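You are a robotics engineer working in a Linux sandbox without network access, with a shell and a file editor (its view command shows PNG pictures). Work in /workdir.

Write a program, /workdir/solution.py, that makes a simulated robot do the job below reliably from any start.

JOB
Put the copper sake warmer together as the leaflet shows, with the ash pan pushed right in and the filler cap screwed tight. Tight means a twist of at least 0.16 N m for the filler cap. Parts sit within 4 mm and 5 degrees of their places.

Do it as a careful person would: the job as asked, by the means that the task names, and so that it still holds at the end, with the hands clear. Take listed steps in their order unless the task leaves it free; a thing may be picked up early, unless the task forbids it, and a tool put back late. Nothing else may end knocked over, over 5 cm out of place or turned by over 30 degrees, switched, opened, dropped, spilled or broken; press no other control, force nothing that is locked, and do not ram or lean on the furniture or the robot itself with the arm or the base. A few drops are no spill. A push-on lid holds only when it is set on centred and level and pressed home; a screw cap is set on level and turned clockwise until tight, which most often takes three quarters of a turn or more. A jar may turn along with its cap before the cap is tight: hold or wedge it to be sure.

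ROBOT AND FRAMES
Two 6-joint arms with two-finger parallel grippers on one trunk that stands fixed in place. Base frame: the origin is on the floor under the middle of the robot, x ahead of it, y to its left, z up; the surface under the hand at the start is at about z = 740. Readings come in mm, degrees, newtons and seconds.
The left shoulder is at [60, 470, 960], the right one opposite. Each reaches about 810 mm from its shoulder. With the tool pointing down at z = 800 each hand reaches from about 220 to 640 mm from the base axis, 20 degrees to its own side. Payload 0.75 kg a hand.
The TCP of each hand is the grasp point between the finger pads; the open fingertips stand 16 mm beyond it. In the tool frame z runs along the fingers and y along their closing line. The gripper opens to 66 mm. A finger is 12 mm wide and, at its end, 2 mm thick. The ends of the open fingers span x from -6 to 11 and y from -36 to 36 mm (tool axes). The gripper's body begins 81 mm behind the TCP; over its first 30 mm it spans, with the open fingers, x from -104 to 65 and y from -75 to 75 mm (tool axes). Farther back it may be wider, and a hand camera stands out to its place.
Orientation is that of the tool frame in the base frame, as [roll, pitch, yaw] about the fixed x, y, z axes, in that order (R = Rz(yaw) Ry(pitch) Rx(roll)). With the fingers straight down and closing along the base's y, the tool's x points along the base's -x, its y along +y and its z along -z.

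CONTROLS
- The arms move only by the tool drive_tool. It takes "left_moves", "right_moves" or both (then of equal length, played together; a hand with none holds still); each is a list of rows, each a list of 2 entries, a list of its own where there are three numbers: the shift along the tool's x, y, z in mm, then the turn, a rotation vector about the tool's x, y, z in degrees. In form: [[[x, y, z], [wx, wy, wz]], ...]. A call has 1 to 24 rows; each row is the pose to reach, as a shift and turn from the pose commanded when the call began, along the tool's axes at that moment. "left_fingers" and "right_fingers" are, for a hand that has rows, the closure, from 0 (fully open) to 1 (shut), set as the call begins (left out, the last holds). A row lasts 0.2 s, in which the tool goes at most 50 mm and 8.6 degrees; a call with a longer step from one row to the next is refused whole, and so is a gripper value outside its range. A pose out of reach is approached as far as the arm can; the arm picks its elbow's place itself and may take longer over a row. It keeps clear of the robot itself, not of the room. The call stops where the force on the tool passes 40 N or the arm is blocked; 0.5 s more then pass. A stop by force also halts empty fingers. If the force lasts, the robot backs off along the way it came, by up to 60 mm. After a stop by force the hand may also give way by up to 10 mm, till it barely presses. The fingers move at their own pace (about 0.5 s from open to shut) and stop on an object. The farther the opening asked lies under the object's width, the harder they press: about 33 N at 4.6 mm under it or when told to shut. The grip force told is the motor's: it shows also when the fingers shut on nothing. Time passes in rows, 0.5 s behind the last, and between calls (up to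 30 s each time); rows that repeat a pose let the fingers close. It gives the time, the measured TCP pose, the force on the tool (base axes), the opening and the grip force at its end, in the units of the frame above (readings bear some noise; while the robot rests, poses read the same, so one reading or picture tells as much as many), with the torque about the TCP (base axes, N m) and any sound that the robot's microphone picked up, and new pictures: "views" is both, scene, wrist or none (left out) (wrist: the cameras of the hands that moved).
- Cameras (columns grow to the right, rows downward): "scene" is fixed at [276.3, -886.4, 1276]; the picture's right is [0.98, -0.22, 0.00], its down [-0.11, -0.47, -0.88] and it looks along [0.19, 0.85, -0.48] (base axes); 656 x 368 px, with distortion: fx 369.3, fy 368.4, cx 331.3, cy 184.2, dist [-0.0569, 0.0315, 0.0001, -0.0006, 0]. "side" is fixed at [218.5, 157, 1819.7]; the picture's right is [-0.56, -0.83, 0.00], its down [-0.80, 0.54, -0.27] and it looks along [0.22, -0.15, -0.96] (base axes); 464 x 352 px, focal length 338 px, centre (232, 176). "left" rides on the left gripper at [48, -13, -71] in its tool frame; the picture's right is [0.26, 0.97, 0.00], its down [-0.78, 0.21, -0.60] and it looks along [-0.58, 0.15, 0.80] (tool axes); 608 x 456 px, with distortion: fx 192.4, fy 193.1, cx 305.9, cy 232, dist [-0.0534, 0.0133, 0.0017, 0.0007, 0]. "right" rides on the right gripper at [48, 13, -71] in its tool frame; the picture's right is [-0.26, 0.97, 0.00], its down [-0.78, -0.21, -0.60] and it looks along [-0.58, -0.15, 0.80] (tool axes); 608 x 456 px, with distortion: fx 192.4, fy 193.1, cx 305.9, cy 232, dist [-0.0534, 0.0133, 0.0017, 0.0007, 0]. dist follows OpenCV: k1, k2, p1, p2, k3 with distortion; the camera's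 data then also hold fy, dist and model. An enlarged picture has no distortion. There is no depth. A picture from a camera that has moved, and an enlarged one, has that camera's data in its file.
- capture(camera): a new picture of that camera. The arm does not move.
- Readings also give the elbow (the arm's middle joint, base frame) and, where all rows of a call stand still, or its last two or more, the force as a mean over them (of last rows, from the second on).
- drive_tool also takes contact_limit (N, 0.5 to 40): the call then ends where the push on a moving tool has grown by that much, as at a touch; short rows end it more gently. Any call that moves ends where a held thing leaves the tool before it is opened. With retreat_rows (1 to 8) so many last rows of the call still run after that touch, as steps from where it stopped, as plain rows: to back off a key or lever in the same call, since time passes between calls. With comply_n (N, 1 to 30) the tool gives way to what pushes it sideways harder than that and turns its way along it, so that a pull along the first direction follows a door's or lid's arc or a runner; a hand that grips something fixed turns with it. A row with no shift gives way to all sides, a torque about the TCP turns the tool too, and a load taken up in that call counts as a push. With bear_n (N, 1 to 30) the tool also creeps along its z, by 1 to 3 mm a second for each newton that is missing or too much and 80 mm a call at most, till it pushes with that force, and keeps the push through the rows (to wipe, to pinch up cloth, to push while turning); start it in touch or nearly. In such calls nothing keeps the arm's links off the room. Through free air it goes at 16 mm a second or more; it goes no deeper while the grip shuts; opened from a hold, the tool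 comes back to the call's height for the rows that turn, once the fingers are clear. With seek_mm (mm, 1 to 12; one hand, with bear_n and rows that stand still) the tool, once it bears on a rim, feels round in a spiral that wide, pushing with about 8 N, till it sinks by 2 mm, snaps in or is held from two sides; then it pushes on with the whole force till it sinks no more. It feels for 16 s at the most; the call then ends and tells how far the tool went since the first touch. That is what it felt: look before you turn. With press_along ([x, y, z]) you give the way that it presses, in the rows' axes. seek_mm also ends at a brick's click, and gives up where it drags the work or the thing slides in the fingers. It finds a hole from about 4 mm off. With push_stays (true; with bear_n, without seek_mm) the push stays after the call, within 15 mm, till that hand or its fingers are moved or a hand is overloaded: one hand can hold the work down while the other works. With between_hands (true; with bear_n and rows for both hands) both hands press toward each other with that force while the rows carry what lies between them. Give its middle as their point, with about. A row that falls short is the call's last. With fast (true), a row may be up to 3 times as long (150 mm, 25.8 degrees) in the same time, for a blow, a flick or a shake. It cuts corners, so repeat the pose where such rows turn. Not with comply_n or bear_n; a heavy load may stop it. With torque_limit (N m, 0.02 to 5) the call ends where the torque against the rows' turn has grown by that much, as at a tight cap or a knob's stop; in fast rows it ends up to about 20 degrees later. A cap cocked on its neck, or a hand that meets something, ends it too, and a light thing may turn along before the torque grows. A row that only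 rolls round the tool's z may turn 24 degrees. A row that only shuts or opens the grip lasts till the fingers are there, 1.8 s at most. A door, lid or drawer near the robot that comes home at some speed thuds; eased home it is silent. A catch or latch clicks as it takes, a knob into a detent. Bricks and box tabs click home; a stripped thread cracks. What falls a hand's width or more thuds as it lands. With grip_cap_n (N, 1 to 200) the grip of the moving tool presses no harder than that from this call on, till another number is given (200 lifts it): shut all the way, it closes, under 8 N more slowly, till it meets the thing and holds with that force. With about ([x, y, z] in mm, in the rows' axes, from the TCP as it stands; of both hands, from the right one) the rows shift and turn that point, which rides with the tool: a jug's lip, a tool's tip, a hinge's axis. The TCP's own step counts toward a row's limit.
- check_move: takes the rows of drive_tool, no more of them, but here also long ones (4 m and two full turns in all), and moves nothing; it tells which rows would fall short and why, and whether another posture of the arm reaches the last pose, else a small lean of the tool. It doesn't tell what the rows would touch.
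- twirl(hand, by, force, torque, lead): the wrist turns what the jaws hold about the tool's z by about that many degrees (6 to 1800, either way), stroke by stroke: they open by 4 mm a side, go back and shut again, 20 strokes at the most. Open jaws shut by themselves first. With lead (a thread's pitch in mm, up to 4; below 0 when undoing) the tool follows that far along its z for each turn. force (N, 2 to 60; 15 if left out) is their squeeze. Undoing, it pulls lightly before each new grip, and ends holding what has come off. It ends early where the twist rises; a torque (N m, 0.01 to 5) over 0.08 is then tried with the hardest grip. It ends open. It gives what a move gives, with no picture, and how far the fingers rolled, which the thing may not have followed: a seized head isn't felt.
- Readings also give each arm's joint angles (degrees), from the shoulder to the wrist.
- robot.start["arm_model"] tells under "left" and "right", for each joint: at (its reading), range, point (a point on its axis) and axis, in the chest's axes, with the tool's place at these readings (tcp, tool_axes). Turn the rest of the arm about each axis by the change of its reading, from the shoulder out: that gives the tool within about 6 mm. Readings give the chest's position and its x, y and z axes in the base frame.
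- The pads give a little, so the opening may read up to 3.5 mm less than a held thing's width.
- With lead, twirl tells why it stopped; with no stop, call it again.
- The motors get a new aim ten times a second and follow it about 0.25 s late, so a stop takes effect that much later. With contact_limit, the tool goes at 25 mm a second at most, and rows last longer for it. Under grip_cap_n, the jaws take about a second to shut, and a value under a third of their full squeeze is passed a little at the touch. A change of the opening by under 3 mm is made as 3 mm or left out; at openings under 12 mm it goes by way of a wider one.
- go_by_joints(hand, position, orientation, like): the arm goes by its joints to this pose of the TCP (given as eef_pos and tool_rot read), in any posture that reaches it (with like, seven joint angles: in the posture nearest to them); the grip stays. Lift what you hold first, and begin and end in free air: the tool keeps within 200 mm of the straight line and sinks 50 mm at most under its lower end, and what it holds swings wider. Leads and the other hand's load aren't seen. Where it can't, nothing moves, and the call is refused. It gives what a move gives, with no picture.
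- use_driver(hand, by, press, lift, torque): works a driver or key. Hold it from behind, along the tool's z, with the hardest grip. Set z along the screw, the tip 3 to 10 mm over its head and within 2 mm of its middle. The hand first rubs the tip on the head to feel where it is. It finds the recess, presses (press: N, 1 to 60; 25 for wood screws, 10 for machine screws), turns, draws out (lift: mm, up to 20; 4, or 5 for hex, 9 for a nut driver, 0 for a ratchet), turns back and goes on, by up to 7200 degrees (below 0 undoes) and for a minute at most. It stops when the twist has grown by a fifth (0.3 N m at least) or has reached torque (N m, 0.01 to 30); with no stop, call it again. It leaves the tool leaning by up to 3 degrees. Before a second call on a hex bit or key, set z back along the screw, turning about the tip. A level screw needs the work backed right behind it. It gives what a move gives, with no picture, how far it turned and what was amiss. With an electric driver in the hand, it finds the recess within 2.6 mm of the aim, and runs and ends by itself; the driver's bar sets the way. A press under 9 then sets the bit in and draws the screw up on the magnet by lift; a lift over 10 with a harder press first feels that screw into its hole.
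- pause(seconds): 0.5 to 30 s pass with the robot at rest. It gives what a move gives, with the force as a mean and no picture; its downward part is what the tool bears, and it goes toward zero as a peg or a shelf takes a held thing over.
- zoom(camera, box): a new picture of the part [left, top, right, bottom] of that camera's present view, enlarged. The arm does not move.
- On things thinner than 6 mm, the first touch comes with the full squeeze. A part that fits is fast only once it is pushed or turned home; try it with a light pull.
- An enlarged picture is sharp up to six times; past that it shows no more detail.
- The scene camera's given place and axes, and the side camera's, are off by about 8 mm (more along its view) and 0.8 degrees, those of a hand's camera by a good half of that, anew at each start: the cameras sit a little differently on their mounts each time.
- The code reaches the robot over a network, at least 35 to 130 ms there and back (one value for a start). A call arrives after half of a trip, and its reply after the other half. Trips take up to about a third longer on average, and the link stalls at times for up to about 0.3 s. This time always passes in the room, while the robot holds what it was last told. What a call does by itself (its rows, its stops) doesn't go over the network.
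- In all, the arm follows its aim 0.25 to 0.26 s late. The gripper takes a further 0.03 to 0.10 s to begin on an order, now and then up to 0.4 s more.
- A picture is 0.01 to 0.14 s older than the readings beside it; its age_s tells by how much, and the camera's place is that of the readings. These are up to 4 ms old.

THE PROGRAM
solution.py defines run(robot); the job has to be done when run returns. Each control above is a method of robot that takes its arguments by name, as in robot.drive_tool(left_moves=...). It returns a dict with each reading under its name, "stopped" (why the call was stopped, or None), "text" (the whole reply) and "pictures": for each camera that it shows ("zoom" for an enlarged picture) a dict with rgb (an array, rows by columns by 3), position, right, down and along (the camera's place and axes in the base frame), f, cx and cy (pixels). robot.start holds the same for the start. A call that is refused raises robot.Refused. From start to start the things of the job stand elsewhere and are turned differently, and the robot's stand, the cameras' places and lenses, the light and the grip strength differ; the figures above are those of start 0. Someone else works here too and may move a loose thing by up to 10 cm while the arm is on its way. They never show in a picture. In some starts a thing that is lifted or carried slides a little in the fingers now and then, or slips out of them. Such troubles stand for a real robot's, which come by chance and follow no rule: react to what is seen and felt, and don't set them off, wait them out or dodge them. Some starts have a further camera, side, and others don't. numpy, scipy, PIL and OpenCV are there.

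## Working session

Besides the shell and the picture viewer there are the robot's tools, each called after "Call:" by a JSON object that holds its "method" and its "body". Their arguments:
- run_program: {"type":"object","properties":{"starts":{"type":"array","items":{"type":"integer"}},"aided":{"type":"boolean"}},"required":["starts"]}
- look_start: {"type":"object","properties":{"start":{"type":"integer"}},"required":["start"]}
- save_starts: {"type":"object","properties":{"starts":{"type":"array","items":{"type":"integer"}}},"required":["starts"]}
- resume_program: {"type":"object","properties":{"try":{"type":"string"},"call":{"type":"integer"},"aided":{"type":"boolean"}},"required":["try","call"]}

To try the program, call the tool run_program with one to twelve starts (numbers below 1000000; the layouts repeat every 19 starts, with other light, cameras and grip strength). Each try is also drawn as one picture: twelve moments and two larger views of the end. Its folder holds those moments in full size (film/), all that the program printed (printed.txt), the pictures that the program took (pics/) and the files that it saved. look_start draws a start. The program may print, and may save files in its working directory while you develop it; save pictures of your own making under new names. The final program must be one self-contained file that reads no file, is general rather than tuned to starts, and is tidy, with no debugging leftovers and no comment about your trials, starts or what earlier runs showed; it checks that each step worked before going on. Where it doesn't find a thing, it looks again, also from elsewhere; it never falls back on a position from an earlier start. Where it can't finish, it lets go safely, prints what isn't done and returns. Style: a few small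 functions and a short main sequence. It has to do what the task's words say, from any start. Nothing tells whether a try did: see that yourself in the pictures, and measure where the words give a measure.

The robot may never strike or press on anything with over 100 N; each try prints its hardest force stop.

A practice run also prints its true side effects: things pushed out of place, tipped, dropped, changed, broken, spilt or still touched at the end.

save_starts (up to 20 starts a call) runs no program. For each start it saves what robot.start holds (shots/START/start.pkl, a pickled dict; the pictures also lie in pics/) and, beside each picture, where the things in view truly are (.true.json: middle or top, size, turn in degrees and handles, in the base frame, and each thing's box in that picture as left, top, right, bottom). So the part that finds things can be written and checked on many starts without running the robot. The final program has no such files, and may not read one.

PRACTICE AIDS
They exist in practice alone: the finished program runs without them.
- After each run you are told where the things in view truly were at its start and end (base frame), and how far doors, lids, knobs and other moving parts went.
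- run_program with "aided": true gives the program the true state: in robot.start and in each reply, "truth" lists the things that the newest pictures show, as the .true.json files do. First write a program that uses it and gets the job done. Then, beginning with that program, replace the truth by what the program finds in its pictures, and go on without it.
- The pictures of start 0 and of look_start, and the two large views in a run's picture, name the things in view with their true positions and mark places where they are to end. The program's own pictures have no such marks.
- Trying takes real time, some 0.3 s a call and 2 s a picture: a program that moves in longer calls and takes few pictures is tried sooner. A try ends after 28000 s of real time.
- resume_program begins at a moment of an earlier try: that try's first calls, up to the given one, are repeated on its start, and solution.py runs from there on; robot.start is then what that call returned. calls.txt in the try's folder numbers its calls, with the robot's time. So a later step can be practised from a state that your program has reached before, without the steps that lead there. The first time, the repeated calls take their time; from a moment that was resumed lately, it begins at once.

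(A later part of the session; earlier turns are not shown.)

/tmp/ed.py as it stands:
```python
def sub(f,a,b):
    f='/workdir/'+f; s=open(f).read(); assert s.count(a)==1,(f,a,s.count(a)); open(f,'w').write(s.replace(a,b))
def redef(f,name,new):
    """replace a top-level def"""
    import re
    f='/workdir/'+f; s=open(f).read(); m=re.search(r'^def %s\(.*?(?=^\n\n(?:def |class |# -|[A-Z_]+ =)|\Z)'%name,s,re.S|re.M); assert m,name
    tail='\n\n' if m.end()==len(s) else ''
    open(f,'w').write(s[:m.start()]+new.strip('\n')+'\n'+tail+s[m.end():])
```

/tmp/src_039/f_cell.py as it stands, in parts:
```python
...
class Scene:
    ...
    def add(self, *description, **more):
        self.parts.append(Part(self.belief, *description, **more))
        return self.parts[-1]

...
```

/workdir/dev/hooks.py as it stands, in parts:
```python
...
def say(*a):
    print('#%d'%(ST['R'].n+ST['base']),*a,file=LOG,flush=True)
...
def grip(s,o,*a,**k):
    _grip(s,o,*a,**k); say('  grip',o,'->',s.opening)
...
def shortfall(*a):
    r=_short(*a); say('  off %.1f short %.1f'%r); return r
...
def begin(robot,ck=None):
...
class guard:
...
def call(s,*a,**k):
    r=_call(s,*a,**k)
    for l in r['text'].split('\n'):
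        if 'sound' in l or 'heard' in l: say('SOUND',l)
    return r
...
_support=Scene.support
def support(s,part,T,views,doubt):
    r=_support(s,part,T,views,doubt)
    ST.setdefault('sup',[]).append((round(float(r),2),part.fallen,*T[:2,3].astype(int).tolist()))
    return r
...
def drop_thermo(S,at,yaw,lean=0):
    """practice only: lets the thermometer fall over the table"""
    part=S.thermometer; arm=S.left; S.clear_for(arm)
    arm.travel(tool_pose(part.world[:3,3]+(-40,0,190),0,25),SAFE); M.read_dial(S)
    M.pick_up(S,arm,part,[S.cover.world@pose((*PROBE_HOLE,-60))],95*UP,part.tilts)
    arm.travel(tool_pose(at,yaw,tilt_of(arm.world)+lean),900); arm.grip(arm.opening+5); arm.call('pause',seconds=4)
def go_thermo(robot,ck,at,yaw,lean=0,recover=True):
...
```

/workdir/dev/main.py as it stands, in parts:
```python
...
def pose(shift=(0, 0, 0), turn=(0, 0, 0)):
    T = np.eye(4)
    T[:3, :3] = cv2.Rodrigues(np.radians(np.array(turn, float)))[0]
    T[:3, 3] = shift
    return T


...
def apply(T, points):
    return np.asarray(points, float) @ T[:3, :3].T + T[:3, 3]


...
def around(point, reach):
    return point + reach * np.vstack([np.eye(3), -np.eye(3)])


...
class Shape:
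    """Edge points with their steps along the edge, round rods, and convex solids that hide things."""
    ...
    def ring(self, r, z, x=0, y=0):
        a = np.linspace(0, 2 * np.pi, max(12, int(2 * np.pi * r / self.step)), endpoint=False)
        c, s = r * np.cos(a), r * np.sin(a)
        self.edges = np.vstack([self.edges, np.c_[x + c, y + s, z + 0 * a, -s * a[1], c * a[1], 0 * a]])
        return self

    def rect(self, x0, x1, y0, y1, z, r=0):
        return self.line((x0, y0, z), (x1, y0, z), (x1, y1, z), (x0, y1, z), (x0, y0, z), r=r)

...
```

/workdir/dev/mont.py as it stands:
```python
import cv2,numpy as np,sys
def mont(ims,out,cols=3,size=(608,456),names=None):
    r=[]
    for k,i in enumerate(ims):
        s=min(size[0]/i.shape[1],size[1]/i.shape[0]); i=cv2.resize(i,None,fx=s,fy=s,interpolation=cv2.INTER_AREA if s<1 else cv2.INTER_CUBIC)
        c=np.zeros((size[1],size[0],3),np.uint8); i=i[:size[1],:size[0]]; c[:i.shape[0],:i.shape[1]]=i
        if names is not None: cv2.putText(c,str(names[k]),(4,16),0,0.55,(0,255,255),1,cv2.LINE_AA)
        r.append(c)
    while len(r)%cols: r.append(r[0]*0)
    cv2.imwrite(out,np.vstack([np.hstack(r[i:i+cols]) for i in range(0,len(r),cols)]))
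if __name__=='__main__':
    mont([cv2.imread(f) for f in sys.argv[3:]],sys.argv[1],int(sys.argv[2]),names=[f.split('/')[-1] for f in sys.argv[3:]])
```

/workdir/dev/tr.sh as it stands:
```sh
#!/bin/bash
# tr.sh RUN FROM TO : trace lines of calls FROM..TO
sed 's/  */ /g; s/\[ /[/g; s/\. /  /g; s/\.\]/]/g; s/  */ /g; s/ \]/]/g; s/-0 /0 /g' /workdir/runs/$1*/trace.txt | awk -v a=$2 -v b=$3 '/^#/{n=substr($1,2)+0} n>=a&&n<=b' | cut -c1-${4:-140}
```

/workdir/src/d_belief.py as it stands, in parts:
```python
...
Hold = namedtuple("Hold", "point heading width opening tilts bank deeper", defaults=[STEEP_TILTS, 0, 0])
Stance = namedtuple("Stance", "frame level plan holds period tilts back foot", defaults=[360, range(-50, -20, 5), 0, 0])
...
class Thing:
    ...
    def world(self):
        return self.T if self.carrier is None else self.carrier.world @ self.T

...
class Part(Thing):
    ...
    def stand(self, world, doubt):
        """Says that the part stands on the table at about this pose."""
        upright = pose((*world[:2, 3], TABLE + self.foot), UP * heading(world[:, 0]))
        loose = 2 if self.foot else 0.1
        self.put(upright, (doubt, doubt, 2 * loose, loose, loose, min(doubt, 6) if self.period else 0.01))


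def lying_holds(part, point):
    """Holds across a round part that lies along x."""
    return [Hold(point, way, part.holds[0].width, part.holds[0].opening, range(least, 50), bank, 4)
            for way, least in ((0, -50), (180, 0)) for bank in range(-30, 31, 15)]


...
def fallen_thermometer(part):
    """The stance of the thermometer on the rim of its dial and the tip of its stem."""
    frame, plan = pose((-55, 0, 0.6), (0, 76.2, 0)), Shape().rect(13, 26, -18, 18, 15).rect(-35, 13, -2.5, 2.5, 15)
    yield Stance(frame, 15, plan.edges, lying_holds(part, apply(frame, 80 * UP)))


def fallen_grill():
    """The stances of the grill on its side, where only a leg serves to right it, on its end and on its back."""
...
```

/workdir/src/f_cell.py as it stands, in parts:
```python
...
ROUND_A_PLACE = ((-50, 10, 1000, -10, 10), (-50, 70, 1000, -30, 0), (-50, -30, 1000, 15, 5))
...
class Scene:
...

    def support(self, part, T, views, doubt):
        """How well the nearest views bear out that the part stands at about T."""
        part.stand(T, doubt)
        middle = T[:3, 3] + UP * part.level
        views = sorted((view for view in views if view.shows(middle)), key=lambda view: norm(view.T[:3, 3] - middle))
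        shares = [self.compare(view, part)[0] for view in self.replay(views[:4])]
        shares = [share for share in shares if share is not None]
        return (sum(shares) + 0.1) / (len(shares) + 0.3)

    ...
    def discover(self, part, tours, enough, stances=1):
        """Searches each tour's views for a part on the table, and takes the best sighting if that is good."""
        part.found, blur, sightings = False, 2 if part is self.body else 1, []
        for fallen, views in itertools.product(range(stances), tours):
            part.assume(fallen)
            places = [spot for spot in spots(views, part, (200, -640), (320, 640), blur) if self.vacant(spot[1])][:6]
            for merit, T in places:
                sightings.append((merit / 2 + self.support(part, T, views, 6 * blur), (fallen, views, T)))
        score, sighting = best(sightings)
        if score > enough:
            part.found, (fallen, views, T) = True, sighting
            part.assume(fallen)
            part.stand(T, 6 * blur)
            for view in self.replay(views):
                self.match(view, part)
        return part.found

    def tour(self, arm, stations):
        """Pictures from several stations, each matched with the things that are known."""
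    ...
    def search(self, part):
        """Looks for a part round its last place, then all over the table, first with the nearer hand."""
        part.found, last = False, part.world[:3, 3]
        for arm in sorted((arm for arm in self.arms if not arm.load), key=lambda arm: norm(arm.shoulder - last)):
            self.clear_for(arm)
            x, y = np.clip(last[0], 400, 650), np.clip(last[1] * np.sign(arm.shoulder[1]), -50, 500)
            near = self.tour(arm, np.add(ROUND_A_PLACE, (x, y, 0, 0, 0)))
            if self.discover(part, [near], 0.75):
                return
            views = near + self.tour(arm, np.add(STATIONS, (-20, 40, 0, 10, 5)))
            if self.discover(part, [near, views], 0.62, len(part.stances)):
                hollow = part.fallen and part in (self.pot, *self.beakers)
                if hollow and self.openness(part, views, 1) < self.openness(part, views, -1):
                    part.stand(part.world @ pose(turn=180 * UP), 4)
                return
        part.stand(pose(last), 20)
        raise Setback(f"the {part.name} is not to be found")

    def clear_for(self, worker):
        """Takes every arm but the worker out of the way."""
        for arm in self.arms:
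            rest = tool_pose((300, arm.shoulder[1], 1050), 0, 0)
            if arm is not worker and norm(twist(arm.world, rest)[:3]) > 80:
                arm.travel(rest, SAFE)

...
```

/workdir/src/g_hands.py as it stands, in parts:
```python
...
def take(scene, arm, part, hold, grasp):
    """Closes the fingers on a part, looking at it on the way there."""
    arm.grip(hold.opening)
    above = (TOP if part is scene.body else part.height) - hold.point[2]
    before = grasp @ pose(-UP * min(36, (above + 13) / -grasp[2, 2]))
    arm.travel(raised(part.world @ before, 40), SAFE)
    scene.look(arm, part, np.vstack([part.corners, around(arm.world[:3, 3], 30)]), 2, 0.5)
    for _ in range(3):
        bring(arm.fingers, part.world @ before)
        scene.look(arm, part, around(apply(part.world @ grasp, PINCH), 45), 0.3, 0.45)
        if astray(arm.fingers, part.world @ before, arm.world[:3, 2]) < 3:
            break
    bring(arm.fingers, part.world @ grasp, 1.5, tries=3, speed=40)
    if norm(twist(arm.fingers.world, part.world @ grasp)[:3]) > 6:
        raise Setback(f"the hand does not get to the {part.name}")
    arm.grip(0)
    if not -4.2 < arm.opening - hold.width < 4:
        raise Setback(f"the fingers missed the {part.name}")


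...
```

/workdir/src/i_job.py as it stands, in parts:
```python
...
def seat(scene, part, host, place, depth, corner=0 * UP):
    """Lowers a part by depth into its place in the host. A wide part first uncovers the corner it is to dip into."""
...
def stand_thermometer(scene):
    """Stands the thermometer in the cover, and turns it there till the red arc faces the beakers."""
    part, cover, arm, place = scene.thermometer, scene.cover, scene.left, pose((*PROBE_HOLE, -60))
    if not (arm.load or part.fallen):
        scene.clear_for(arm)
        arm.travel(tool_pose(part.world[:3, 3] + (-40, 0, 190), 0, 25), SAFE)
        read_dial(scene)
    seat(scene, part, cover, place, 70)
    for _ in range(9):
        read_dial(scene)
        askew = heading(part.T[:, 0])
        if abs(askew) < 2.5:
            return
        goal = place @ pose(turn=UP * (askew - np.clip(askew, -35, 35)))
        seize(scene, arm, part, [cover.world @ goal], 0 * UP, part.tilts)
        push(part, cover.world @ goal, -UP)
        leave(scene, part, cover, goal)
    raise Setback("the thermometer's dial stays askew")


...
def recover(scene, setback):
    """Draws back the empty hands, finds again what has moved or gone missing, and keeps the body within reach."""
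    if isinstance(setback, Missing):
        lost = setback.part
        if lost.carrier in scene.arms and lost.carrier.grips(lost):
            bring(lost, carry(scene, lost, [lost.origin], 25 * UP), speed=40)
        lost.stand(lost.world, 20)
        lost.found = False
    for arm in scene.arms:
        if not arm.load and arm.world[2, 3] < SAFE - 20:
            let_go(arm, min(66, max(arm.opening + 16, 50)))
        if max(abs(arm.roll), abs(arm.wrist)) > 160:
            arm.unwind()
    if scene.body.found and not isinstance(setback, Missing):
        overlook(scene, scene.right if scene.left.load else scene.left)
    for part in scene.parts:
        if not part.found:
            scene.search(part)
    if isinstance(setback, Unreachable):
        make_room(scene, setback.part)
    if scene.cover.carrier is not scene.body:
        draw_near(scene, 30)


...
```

Call:
{"method": "resume_program", "body": {"try": "098_start122", "call": 686}}

```text
start 122: the program ran to its end; ended at 1338 s after 191 calls; force stops 0; side effects: none; picture: runs/101_start122/film.png
truly, at the start (base frame, mm): copper warmer body middle [648.0, -162.0, 809.0], turned -102.0 degrees; ash pan middle [421.0, 63.0, 755.0], turned -102.0 degrees; iron fire pot middle [523.0, 179.0, 778.0], turned -110.0 degrees; charcoal briquette middle [438.0, 230.0, 763.0], turned -87.0 degrees; snack grill middle [613.0, 108.0, 772.0], turned 4.0 degrees; bath cover middle [474.0, -460.0, 757.0], turned -97.0 degrees; tin beaker middle [645.0, -374.0, 798.0], turned -118.0 degrees; beaker lid middle [393.0, -246.0, 754.0], turned -125.0 degrees; tin beaker middle [603.0, -513.0, 798.0], turned -99.0 degrees; beaker lid middle [480.0, -321.0, 754.0], turned -70.0 degrees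; sake thermometer middle [629.0, 254.0, 786.0], turned -90.0 degrees; filler cap middle [431.0, -85.0, 749.0], turned -53.0 degrees
truly, at the end (base frame, mm): copper warmer body middle [469.0, -21.0, 809.0], turned -111.0 degrees; ash pan middle [462.0, 87.0, 768.0], turned -110.0 degrees; iron fire pot middle [505.0, 72.0, 844.0], turned -72.0 degrees; charcoal briquette middle [506.0, 71.0, 875.0], turned -92.0 degrees; snack grill middle [505.0, 71.0, 882.0], turned 69.0 degrees; bath cover middle [461.0, -43.0, 876.0], turned -111.0 degrees; tin beaker middle [472.0, -82.0, 842.0], turned -99.0 degrees; beaker lid middle [471.0, -82.0, 907.0], turned -117.0 degrees; tin beaker middle [495.0, -20.0, 842.0], turned -64.0 degrees; beaker lid middle [495.0, -21.0, 907.0], turned -46.0 degrees; sake thermometer middle [421.0, 250.0, 782.0], turned -122.0 degrees; filler cap middle [285.0, -156.0, 749.0], turned -53.0 degrees
Trying again, as the thermometer is not where it was.
found 1 [754. 433. 740.] -7
Trying again, as the thermometer is not where it was.
Trying again, as the thermometer is not to be found.
Trying again, as the thermometer is not to be found.
found 1 [428. 265. 740.] -109
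the thermometer is not where it was
```

```bash
cd /workdir && dev/tr.sh 101 700 900 170 | grep -v " mv \|DIAL" | head -60;  ls runs/101_start122/ov | tr '\n' ' '
```

```text
#703 grip 0 -> 34.4
#705 see l thermometer 0.79 n189 [-1 0.3 -0.6 1.1 0.2 -0]
#709 grip 39.4 -> 39.5
#710 SETBACK the thermometer is not where it was
#710 recover
#710 carry thermometer
#716 grip 55.5 -> 55.4
#724 discover thermometer 0.75 False [706 116] [(0.33, 0, 706, 116), (0.24, 0, 614, 248), (0.23, 0, 722, 528), (0.22, 0, 700, 454)]
#736 discover thermometer 0.62 True [754 433] [(0.57, 1, 758, 436), (0.45, 1, 748, 436), (0.39, 1, 560, 116), (0.33, 0, 706, 116)]
#736 seat thermometer bath cover
#736 turn_up thermometer
#736 set_aside thermometer
#736 take left thermometer tilt40 hd0
#737 grip 50 -> 49.6
#740 see l thermometer 0.25/0.27/0.25 n147 NO
#740 SETBACK the thermometer is not where it was
#740 recover
#742 grip 65.6 -> 65.5
#750 discover thermometer 0.75 False [708 158] [(0.33, 0, 774, 192), (0.33, 0, 708, 158), (0.28, 0, 722, 458), (0.25, 0, 728, 592)]
#762 discover thermometer 0.62 False [826 436] [(0.4, 1, 276, 432), (0.36, 1, 576, 430), (0.36, 1, 576, 416), (0.33, 0, 774, 192)]
#770 discover thermometer 0.75 False [576 158] [(0.33, 0, 614, 144), (0.33, 0, 602, 148), (0.33, 0, 598, 96), (0.33, 0, 588, 152)]
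#782 discover thermometer 0.62 False [786 -126] [(0.33, 1, 700, 208), (0.33, 1, 700, 206), (0.33, 1, 682, 214), (0.33, 1, 630, 236)]
#782 SETBACK the thermometer is not to be found
#782 recover
#786 see l body 0.68 n312 [0.1 0.3 -0.1 -0.2 0 -0]
#793 discover thermometer 0.75 False [468 562] [(0.33, 0, 742, 192), (0.33, 0, 740, 210), (0.29, 0, 468, 562), (0.26, 0, 718, 516)]
#805 discover thermometer 0.62 False [606 210] [(0.34, 1, 576, 432), (0.33, 1, 824, 104), (0.33, 1, 588, -52), (0.33, 1, 522, -122)]
#813 discover thermometer 0.75 False [562 200] [(0.33, 0, 578, 116), (0.33, 0, 564, 120), (0.33, 0, 562, 200), (0.33, 0, 526, 178)]
#825 discover thermometer 0.62 False [804 -304] [(0.34, 1, 424, 254), (0.33, 1, 690, 168), (0.33, 1, 672, 176), (0.33, 1, 672, 176)]
#825 SETBACK the thermometer is not to be found
#825 recover
#829 see l body 0.68 n312 [-0.1 0 -0.1 -0.2 0 0]
#836 discover thermometer 0.75 False [776 280] [(0.33, 0, 776, 280), (0.33, 0, 768, 162), (0.28, 0, 466, 560), (0.26, 0, 486, 514)]
#848 discover thermometer 0.62 False [600 256] [(0.37, 1, 576, 416), (0.36, 1, 578, 430), (0.33, 1, 628, -112), (0.33, 0, 776, 280)]
#856 discover thermometer 0.75 False [592 186] [(0.33, 0, 592, 186), (0.33, 0, 588, 150), (0.33, 0, 514, 200), (0.33, 0, 510, 188)]
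#868 discover thermometer 0.62 True [428 265] [(0.46, 1, 426, 256), (0.33, 1, 684, 194), (0.33, 1, 682, 190), (0.33, 1, 668, 200)]
#868 seat thermometer bath cover
#868 turn_up thermometer
#869 take left thermometer tilt33 hd0
#870 grip 50 -> 49.6
#874 see l thermometer 0.14/0.17/0.17 n220 NO
690.jpg 695.jpg 697.jpg 699.jpg 705.jpg 720.jpg 722.jpg 724.jpg 726.jpg 728.jpg 730.jpg 732.jpg 734.jpg 736.jpg 740.jpg 746.jpg 748.jpg 750.jpg 752.jpg 754.jpg 756.jpg 758.jpg 760.jpg 762.jpg 766.jpg 768.jpg 770.jpg 772.jpg 774.jpg 776.jpg 778.jpg 780.jpg 782.jpg 786.jpg 789.jpg 791.jpg 793.jpg 795.jpg 797.jpg 799.jpg 801.jpg 803.jpg 805.jpg 809.jpg 811.jpg 813.jpg 815.jpg 817.jpg 819.jpg 821.jpg 823.jpg 825.jpg 829.jpg 832.jpg 834.jpg 836.jpg 838.jpg 840.jpg 842.jpg 844.jpg 846.jpg 848.jpg 852.jpg 854.jpg 856.jpg 858.jpg 860.jpg 862.jpg 864.jpg 866.jpg 868.jpg 874.jpg 
```

View /workdir/runs/101_start122/film.png

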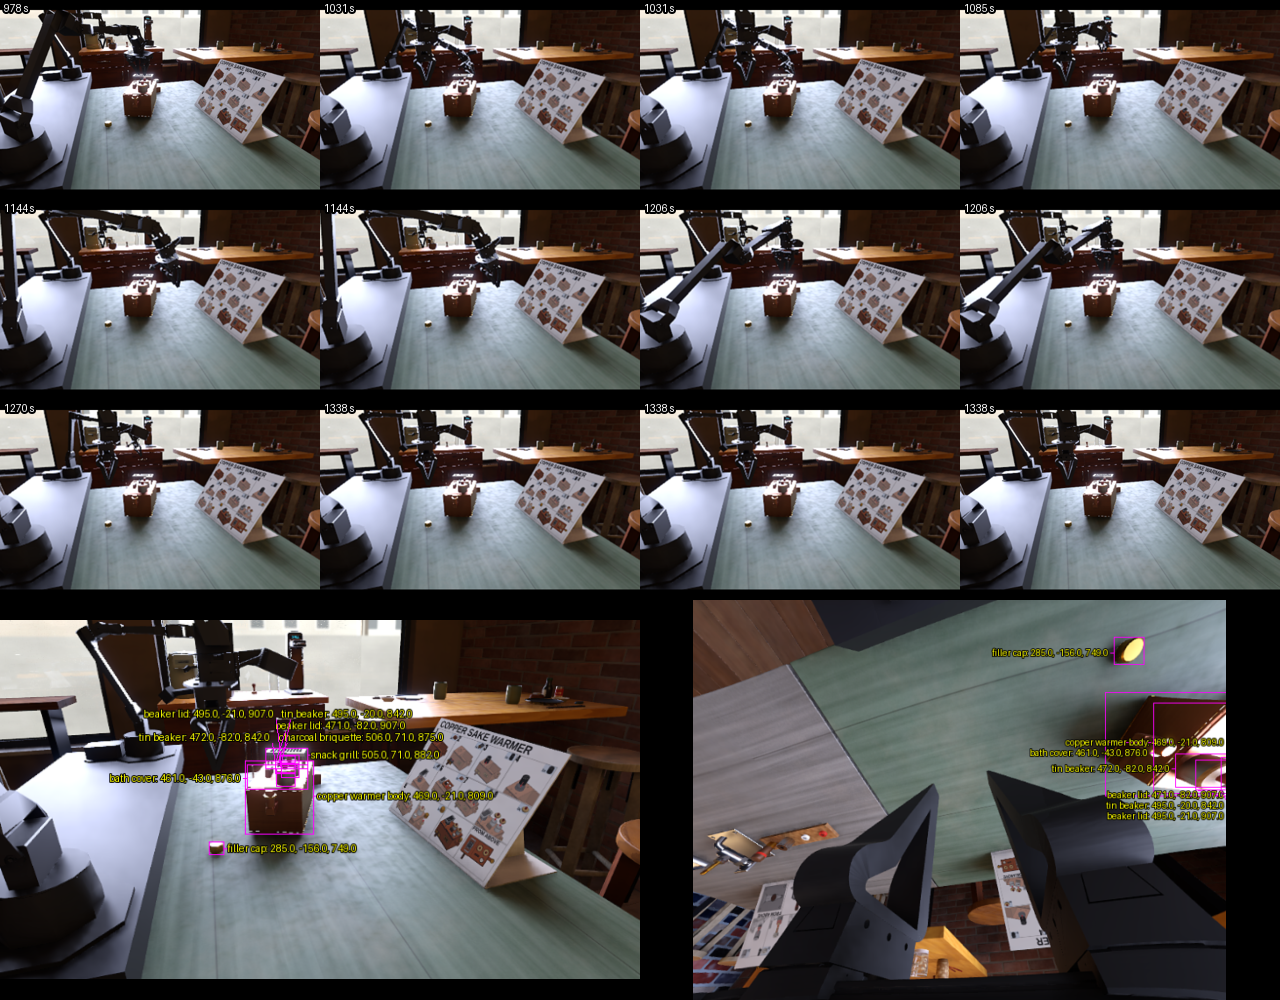

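```bash
cd /workdir/dev && cat > _e.py <<'E'
from ed import *
sub('src/d_belief.py','''    """The stance of the thermometer on the rim of its dial and the tip of its stem."""
''','''    """The stances of the thermometer on its rim and tip, and on its face."""
''')
sub('src/d_belief.py','''lying_holds(part, apply(frame, 80 * UP)))
''','''lying_holds(part, apply(frame, 80 * UP)))
    stem = Hold(35 * UP, 0, 5, 24, range(-50, 50))
    yield Stance(pose(84 * UP, (0, 180, 0)), 14, Shape().ring(18, 14).edges, [stem], 0, back=1)
''')
sub('dev/hooks.py',"arm.grip(arm.opening+5); arm.call('pause',seconds=4)","arm.grip(arm.opening+5); arm.call('pause',seconds=4); arm.grip(0)")
E
python3 _e.py
```

```text
(no output)
```

Call:
{"method": "resume_program", "body": {"try": "098_start122", "call": 686}}

```text
start 122: the program ran to its end; ended at 1371 s after 202 calls; force stops 0; side effects: none; picture: runs/102_start122/film.png
truly, at the start (base frame, mm): copper warmer body middle [648.0, -162.0, 809.0], turned -102.0 degrees; ash pan middle [421.0, 63.0, 755.0], turned -102.0 degrees; iron fire pot middle [523.0, 179.0, 778.0], turned -110.0 degrees; charcoal briquette middle [438.0, 230.0, 763.0], turned -87.0 degrees; snack grill middle [613.0, 108.0, 772.0], turned 4.0 degrees; bath cover middle [474.0, -460.0, 757.0], turned -97.0 degrees; tin beaker middle [645.0, -374.0, 798.0], turned -118.0 degrees; beaker lid middle [393.0, -246.0, 754.0], turned -125.0 degrees; tin beaker middle [603.0, -513.0, 798.0], turned -99.0 degrees; beaker lid middle [480.0, -321.0, 754.0], turned -70.0 degrees; sake thermometer middle [629.0, 254.0, 786.0], turned -90.0 degrees; filler cap middle [431.0, -85.0, 749.0], turned -53.0 degrees
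truly, at the end (base frame, mm): copper warmer body middle [469.0, -21.0, 809.0], turned -111.0 degrees; ash pan middle [462.0, 87.0, 768.0], turned -110.0 degrees; iron fire pot middle [505.0, 72.0, 844.0], turned -72.0 degrees; charcoal briquette middle [506.0, 71.0, 875.0], turned -92.0 degrees; snack grill middle [505.0, 71.0, 882.0], turned 69.0 degrees; bath cover middle [461.0, -43.0, 876.0], turned -111.0 degrees; tin beaker middle [472.0, -82.0, 842.0], turned -99.0 degrees; beaker lid middle [471.0, -82.0, 907.0], turned -117.0 degrees; tin beaker middle [495.0, -20.0, 842.0], turned -64.0 degrees; beaker lid middle [495.0, -21.0, 907.0], turned -46.0 degrees; sake thermometer middle [297.0, 123.0, 758.0], turned 151.0 degrees; filler cap middle [285.0, -156.0, 749.0], turned -53.0 degrees
Trying again, as the thermometer is not where it was.
found 2 [294. 107. 740.] 0
Trying again, as the thermometer is not where it was.
Trying again, as the thermometer is not to be found.
Trying again, as the thermometer is not to be found.
the thermometer is not to be found
```

```bash
cd /workdir; dev/tr.sh 102 705 900 170 | grep -v " mv \|DIAL" | head -32; python3 dev/mont.py /tmp/m.png 4 $(ls runs/102_start122/ov/*.jpg | sed -n 6,17p)
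```

```text
#707 SOUND heard: thud
#707 grip 39.4 -> 39.5
#709 grip 0 -> 0.0
#709 SETBACK the thermometer is not where it was
#709 recover
#711 grip 50 -> 50.4
#719 discover thermometer 0.75 False [418 148] [(0.33, 0, 598, -38), (0.33, 0, 572, 14), (0.24, 0, 418, 148), (0.23, 0, 600, 248)]
#731 discover thermometer 0.62 True [294 107] [(0.63, 2, 294, 108), (0.63, 2, 292, 92), (0.33, 2, 648, -120), (0.33, 2, 634, -116)]
#731 seat thermometer bath cover
#731 turn_up thermometer
#731 take left thermometer tilt50 hd90
#732 grip 24 -> 24.4
#736 see l thermometer 0.76 n147 [-1.8 2.6 -0.1 0.2 0 0]
#738 see l thermometer 0.74 n149 [-0.3 0.5 -0.1 0.1 0 0]
#742 grip 0 -> 3.6
#743 carry thermometer
#750 see l thermometer 0.89 n49 [1.9 0.1 -2.1 3.2 0.4 -0.4]
#753 grip 24 -> 23.5
#755 see l thermometer 0.46/0.46/0.46 n164 [2.2 -3.3 -0.5 0 0 -3.4]
#755 turn_up thermometer
#755 set_aside thermometer
#755 take left thermometer tilt15 hd0
#756 grip 50 -> 49.6
#760 see l thermometer 0.45/0.45/0.45 n177 NO
#760 SETBACK the thermometer is not where it was
#760 recover
#762 grip 65.6 -> 65.5
#771 discover thermometer 0.75 False [578 -84] [(0.33, 0, 586, -106), (0.33, 0, 578, -84), (0.33, 0, 558, -128), (0.23, 0, 280, 58)]
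#783 discover thermometer 0.62 False [720 608] [(0.4, 1, 288, 108), (0.39, 1, 288, 108), (0.33, 2, 554, -142), (0.33, 2, 522, 284)]
#791 discover thermometer 0.75 False [270 58] [(0.33, 0, 444, -180), (0.25, 0, 276, -110), (0.23, 0, 270, 58), (0.22, 0, 534, 172)]
#803 discover thermometer 0.62 False [728 222] [(0.34, 1, 296, 126), (0.33, 1, 298, 128), (0.33, 0, 690, 134), (0.33, 0, 670, 86)]
#803 SETBACK the thermometer is not to be found
```

View /tmp/m.png

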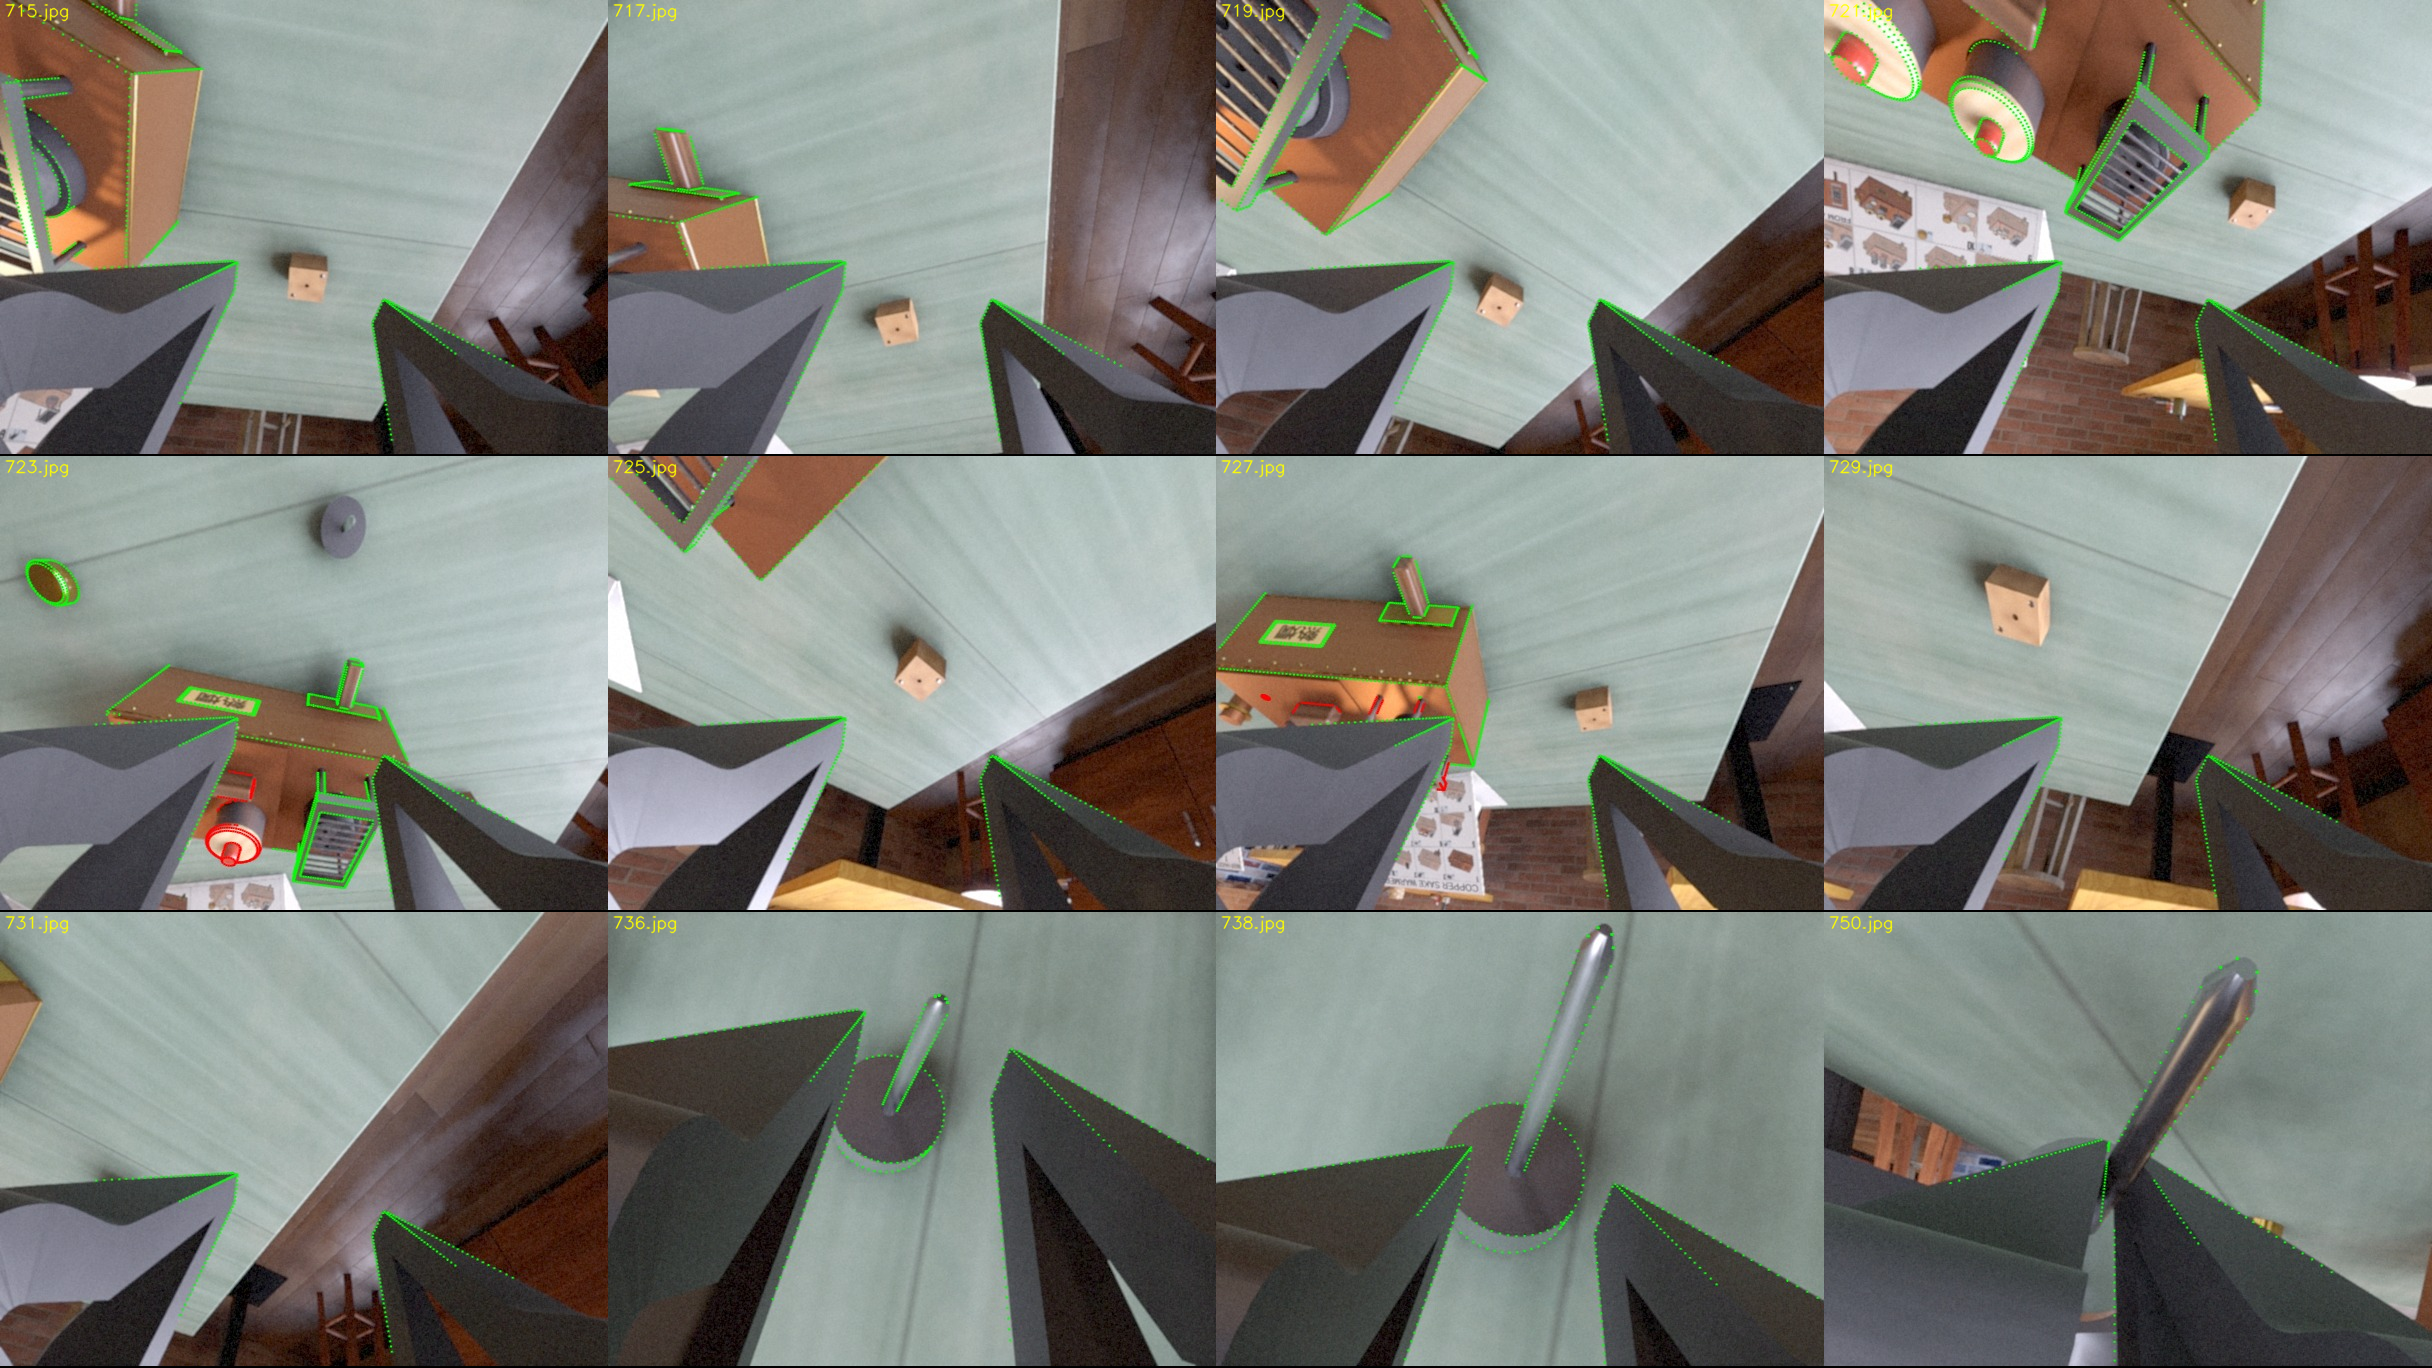

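```bash
cd /workdir/dev && cat > _e.py <<'E'
from ed import *
redef('src/d_belief.py','fallen_thermometer','''
def fallen_thermometer(part):
    """The stances of the thermometer on its side with the stem level or down, and on its face."""
    plan = Shape().rect(14, 27, -18, 18, 16).rect(-35, 14, -2.5, 2.5, 16)
    for frame in (pose((-55, 0, 18), (0, 90, 0)), pose((-55, 0, 0.6), (0, 76.2, 0))):
        yield Stance(frame, 16, plan.edges, lying_holds(part, apply(frame, 80 * UP)))
    stem = Hold(35 * UP, 0, 5, 24, range(-50, 50))
    yield Stance(pose(84 * UP, (0, 180, 0)), 14, Shape().ring(18, 14).edges, [stem], 0, back=1)
''')
E
python3 _e.py; grep -n -A12 "def fallen_thermometer" ../src/d_belief.py | tail -6
```

```text
130-
131-
132-def fallen_grill():
133-    """The stances of the grill on its side, where only a leg serves to right it, on its end and on its back."""
134-    def lying(turn, half, rise, slope, holds):
135-        lean, level = pose((22, 0, 0), (0, -slope, 0)) @ pose((-22, 0, 0)), 2 * rise - 3
```

Call:
{"method": "resume_program", "body": {"try": "098_start122", "call": 686}}

```text
start 122: the program ran to its end; ended at 1399 s after 215 calls; force stops 0; side effects: none; picture: runs/103_start122/film.png
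truly, at the start (base frame, mm): copper warmer body middle [648.0, -162.0, 809.0], turned -102.0 degrees; ash pan middle [421.0, 63.0, 755.0], turned -102.0 degrees; iron fire pot middle [523.0, 179.0, 778.0], turned -110.0 degrees; charcoal briquette middle [438.0, 230.0, 763.0], turned -87.0 degrees; snack grill middle [613.0, 108.0, 772.0], turned 4.0 degrees; bath cover middle [474.0, -460.0, 757.0], turned -97.0 degrees; tin beaker middle [645.0, -374.0, 798.0], turned -118.0 degrees; beaker lid middle [393.0, -246.0, 754.0], turned -125.0 degrees; tin beaker middle [603.0, -513.0, 798.0], turned -99.0 degrees; beaker lid middle [480.0, -321.0, 754.0], turned -70.0 degrees; sake thermometer middle [629.0, 254.0, 786.0], turned -90.0 degrees; filler cap middle [431.0, -85.0, 749.0], turned -53.0 degrees
truly, at the end (base frame, mm): copper warmer body middle [469.0, -21.0, 809.0], turned -111.0 degrees; ash pan middle [462.0, 87.0, 768.0], turned -110.0 degrees; iron fire pot middle [505.0, 72.0, 844.0], turned -72.0 degrees; charcoal briquette middle [506.0, 71.0, 875.0], turned -92.0 degrees; snack grill middle [505.0, 71.0, 882.0], turned 69.0 degrees; bath cover middle [461.0, -44.0, 876.0], turned -110.0 degrees; tin beaker middle [472.0, -82.0, 842.0], turned -99.0 degrees; beaker lid middle [471.0, -82.0, 907.0], turned -117.0 degrees; tin beaker middle [495.0, -20.0, 842.0], turned -64.0 degrees; beaker lid middle [495.0, -21.0, 907.0], turned -46.0 degrees; sake thermometer middle [414.0, -66.0, 841.0], turned -159.0 degrees; filler cap middle [285.0, -156.0, 749.0], turned -53.0 degrees
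Trying again, as the thermometer is not where it was.
found 1 [511. 279. 740.] -151
Trying again, as the thermometer is not where it was.
Trying again, as the thermometer is not to be found.
Trying again, as the thermometer is not to be found.
the thermometer is not to be found
```

```bash
cd /workdir && dev/tr.sh 103 715 900 170 | grep -v " mv \| off \|see l body\|see l bath" | head -70 | cut -c1-150
```

```text
#719 discover thermometer 0.75 False [574 8] [(0.33, 0, 614, -2), (0.33, 0, 574, 8), (0.33, 0, 564, -24), (0.25, 0, 598, 248)]
#731 discover thermometer 0.62 True [511 279] [(0.54, 1, 514, 282), (0.53, 1, 500, 272), (0.52, 1, 500, 270), (0.34, 1, 412, 66)]
#731 seat thermometer bath cover
#731 turn_up thermometer
#731 take left thermometer tilt40 hd0
#732 grip 50 -> 50.4
#738 see l thermometer 0.64 n224 [2.6 -0.3 0.5 0 -0.1 -0.3]
#738 DIAL yaw -151.2 body -111.4 -111.8(15) -107.5(14) -105.2(13)
#740 see l thermometer 0.72 n165 [0.4 0.1 -0.2 0 -0.1 -0]
#740 DIAL yaw -151.2 body -111.4 -123.7(40) -158.6(27) -158.4(28)
#742 see l thermometer 0.72 n163 [0.1 0.2 -0.2 0 -0.1 0]
#742 DIAL yaw -151.1 body -111.4 -196.3(18) 7.7(15) -159.1(28)
#746 grip 0 -> 34.2
#747 carry thermometer
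#752 see l thermometer 0.62 n199 [-0.4 -0.2 -2.6 0.1 0.3 0]
#752 DIAL yaw -36.6 body -111.1 -130.2(39) -126.5(37) -122.0(38)
#752 line_up thermometer bath cover
#753 see l thermometer 0.77 n118 [0 0 0 -0.1 0 0]
#753 DIAL yaw -36.6 body -111.1 -144.2(57) -141.1(49) -134.9(46)
#755 see l thermometer 0.73 n171 [0.1 0 0 0 0.1 -0]
#755 DIAL yaw -36.2 body -111.1 -130.2(35) -125.0(37) -120.6(43)
#757 see l thermometer 0.67 n199 [-0.1 0.1 0 0.1 0 -0]
#757 DIAL yaw -36.2 body -111.0 -130.2(32) -125.0(37) -117.8(46)
#759 see l thermometer 0.70 n179 [0.7 0.2 0.3 0.2 -0.6 -0]
#759 DIAL yaw -36.1 body -111.0 -128.6(42) -126.5(43) -123.9(48)
#763 leave thermometer bath cover
#765 grip 50 -> 50.2
#767 see l thermometer 0.69 n119 [1.2 -0.9 1 0.1 -0.8 -0]
#767 DIAL yaw -36.2 body -111.1 -125.2(55) -125.8(53) -126.9(53)
#767 LEFT thermometer [1.1 -0.9 1 0.1 -0.7 0]
#768 see l thermometer 0.78 n118 [1.1 -0.2 -0.5 -0.3 -0.2 0]
#768 DIAL yaw -36.2 body -111.1 -124.4(57) -124.2(56) -128.9(46)
#768 take left thermometer tilt35 hd-250
#769 grip 50 -> 50.2
#773 see l thermometer 0.48/0.48/0.51 n117 NO
#773 SETBACK the thermometer is not where it was
#773 recover
#775 grip 66 -> 65.9
#784 discover thermometer 0.75 False [566 154] [(0.33, 0, 566, 154), (0.33, 0, 550, 164), (0.33, 0, 492, 154), (0.28, 0, 576, 202)]
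#796 discover thermometer 0.62 False [754 184] [(0.33, 3, 642, 210), (0.33, 3, 628, 222), (0.33, 3, 618, 150), (0.33, 3, 600, 156)]
#804 discover thermometer 0.75 False [378 50] [(0.33, 0, 454, -274), (0.33, 0, 448, -178), (0.28, 0, 284, -124), (0.26, 0, 378, 50)]
#816 discover thermometer 0.62 False [648 252] [(0.33, 3, 586, -266), (0.33, 3, 554, -96), (0.33, 3, 504, -226), (0.33, 3, 454, -186)]
#816 SETBACK the thermometer is not to be found
#816 recover
#826 discover thermometer 0.75 False [544 160] [(0.33, 0, 556, 156), (0.33, 0, 544, 160), (0.33, 0, 496, 150), (0.27, 0, 576, 208)]
#838 discover thermometer 0.62 False [650 266] [(0.38, 1, 628, 254), (0.33, 3, 666, 274), (0.33, 3, 624, 206), (0.33, 3, 554, 134)]
#846 discover thermometer 0.75 False [530 -214] [(0.33, 0, 530, -214), (0.33, 0, 472, -294), (0.33, 0, 462, -320), (0.33, 0, 460, -260)]
#858 discover thermometer 0.62 False [434 588] [(0.37, 1, 402, 68), (0.36, 2, 448, 554), (0.33, 3, 558, -102), (0.33, 3, 542, -140)]
#858 SETBACK the thermometer is not to be found
#858 recover
#868 discover thermometer 0.75 False [382 60] [(0.33, 0, 496, 146), (0.23, 0, 382, 60), (0.23, 0, 276, -128), (0.21, 0, 574, 210)]
#880 discover thermometer 0.62 False [724 206] [(0.36, 1, 398, 82), (0.33, 2, 652, 166), (0.33, 1, 652, 166), (0.33, 1, 400, 68)]
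#888 discover thermometer 0.75 False [510 -198] [(0.33, 0, 578, -152), (0.33, 0, 510, -198), (0.33, 0, 446, -180), (0.3, 0, 286, -122)]
#900 discover thermometer 0.62 False [306 462] [(0.38, 1, 758, -76), (0.37, 1, 398, 82), (0.34, 2, 758, -76), (0.33, 3, 598, -176)]
```

```bash
cd /workdir/dev && cat > _e.py <<'E'
from ed import *
sub('src/f_cell.py','''    def support(self, part, T, views, doubt):
        """How well the nearest views bear out that the part stands at about T."""
        part.stand(T, doubt)
        middle = T[:3, 3] + UP * part.level
''','''    def support(self, part, views):
        """How well the nearest views bear out the part's pose."""
        middle = part.world[:3, 3] + UP * part.level
''')
sub('src/f_cell.py','''                sightings.append((merit / 2 + self.support(part, T, views, 6 * blur), (fallen, views, T)))
''','''                part.stand(T, 6 * blur)
                sightings.append((merit / 2 + self.support(part, views), (fallen, views, T)))
''')
sub('src/f_cell.py','''        """Looks for a part round its last place, then all over the table, first with the nearer hand."""
''','''        """Looks for a part at and round its last place, then all over the table, first with the nearer hand."""
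''')
sub('src/f_cell.py','''            if self.discover(part, [near], 0.75):
                return
''','''            part.found = isinstance(part.carrier, Part) and self.support(part, near) > 0.55
            if part.found or self.discover(part, [near], 0.75):
                return
''')
sub('src/i_job.py','''        lost.stand(lost.world, 20)
''','''        if not isinstance(lost.carrier, Part):
            lost.stand(lost.world, 20)
''')
sub('src/g_hands.py','''around(arm.world[:3, 3], 30)]), 2, 0.5)''','''around(arm.world[:3, 3], 30)]), 2, 0.4 if part.carrier else 0.5)''')
sub('src/i_job.py','''    seat(scene, part, cover, place, 70)
''','''    if part.carrier is not cover or max(shortfall(part, cover, place, -UP)) > 3:
        seat(scene, part, cover, place, 70)
''')
sub('dev/hooks.py','''def support(s,part,T,views,doubt):
    r=_support(s,part,T,views,doubt)
''','''def support(s,part,views):
    r=_support(s,part,views); T=part.world
    if part.carrier: say('  seat support',part.name,'%.2f'%r)
''')
E
python3 _e.py; cat >> hooks.py <<'E'
def go_seats(robot,ck):
    """practice only: how well do the seated parts show from round their places, and how well an empty seat"""
    S=begin(robot,ck)
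    with guard():
        def probe(part,label):
            last=part.world[:3,3]; arm=min(S.arms,key=lambda a:norm(a.shoulder-last)); S.clear_for(arm); part.found=False
            x,y=np.clip(last[0],400,650),np.clip(last[1]*np.sign(arm.shoulder[1]),-50,500)
            print(label,part.name,'%.2f'%S.support(part,S.tour(arm,np.add(ROUND_A_PLACE,(x,y,0,0,0))))); part.found=True
        for part in S.parts:
            if part.carrier: probe(part,'seated')
        seats={S.cap:(S.body,pose((NECK,0,127.5))),S.thermometer:(S.cover,pose((*PROBE_HOLE,-60))),S.lids[1]:(S.beakers[1],pose(109*UP))}
        for part,(host,place) in seats.items():
            if not part.carrier:
                T=part.T; part.put(host.world@place,(1,1,4,1,1,.01),host); probe(part,'empty'); part.stand(T,3)
E
grep -h "CHECKPOINT 1[03]$" ../runs/098_start122/trace.txt; printf "import sys; sys.path.insert(0,'/workdir/dev')\nfrom hooks import *\ndef run(robot): go_thermo(robot,'/workdir/runs/098_start122/ck_11.pkl',(540,230,900),-30)\n" > ../solution.py; sed -n '/^def recover/,/^def steps/p' ../src/i_job.py
```

```text
#660 CHECKPOINT 10
#795 CHECKPOINT 13
def recover(scene, setback):
    """Draws back the empty hands, finds again what has moved or gone missing, and keeps the body within reach."""
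    if isinstance(setback, Missing):
        lost = setback.part
        if lost.carrier in scene.arms and lost.carrier.grips(lost):
            bring(lost, carry(scene, lost, [lost.origin], 25 * UP), speed=40)
        if not isinstance(lost.carrier, Part):
            lost.stand(lost.world, 20)
        lost.found = False
    for arm in scene.arms:
        if not arm.load and arm.world[2, 3] < SAFE - 20:
            let_go(arm, min(66, max(arm.opening + 16, 50)))
        if max(abs(arm.roll), abs(arm.wrist)) > 160:
            arm.unwind()
    if scene.body.found and not isinstance(setback, Missing):
        overlook(scene, scene.right if scene.left.load else scene.left)
    for part in scene.parts:
        if not part.found:
            scene.search(part)
    if isinstance(setback, Unreachable):
        make_room(scene, setback.part)
    if scene.cover.carrier is not scene.body:
        draw_near(scene, 30)


def steps(scene):
```

Call:
{"method": "resume_program", "body": {"try": "098_start122", "call": 686}}

```text
start 122: the program ran to its end; ended at 1304 s after 191 calls; force stops 0; side effects: none; picture: runs/104_start122/film.png
truly, at the start (base frame, mm): copper warmer body middle [648.0, -162.0, 809.0], turned -102.0 degrees; ash pan middle [421.0, 63.0, 755.0], turned -102.0 degrees; iron fire pot middle [523.0, 179.0, 778.0], turned -110.0 degrees; charcoal briquette middle [438.0, 230.0, 763.0], turned -87.0 degrees; snack grill middle [613.0, 108.0, 772.0], turned 4.0 degrees; bath cover middle [474.0, -460.0, 757.0], turned -97.0 degrees; tin beaker middle [645.0, -374.0, 798.0], turned -118.0 degrees; beaker lid middle [393.0, -246.0, 754.0], turned -125.0 degrees; tin beaker middle [603.0, -513.0, 798.0], turned -99.0 degrees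; beaker lid middle [480.0, -321.0, 754.0], turned -70.0 degrees; sake thermometer middle [629.0, 254.0, 786.0], turned -90.0 degrees; filler cap middle [431.0, -85.0, 749.0], turned -53.0 degrees
truly, at the end (base frame, mm): copper warmer body middle [469.0, -21.0, 809.0], turned -111.0 degrees; ash pan middle [462.0, 88.0, 768.0], turned -110.0 degrees; iron fire pot middle [505.0, 72.0, 844.0], turned -72.0 degrees; charcoal briquette middle [506.0, 71.0, 875.0], turned -92.0 degrees; snack grill middle [505.0, 71.0, 882.0], turned 69.0 degrees; bath cover middle [461.0, -43.0, 876.0], turned -111.0 degrees; tin beaker middle [471.0, -83.0, 842.0], turned -100.0 degrees; beaker lid middle [471.0, -83.0, 907.0], turned -118.0 degrees; tin beaker middle [494.0, -21.0, 842.0], turned -65.0 degrees; beaker lid middle [495.0, -21.0, 907.0], turned -46.0 degrees; sake thermometer middle [413.0, -64.0, 841.0], turned -113.0 degrees; filler cap middle [285.0, -156.0, 749.0], turned -53.0 degrees
Trying again, as the thermometer is not where it was.
found 3 [472. 170. 740.] 0
None
```

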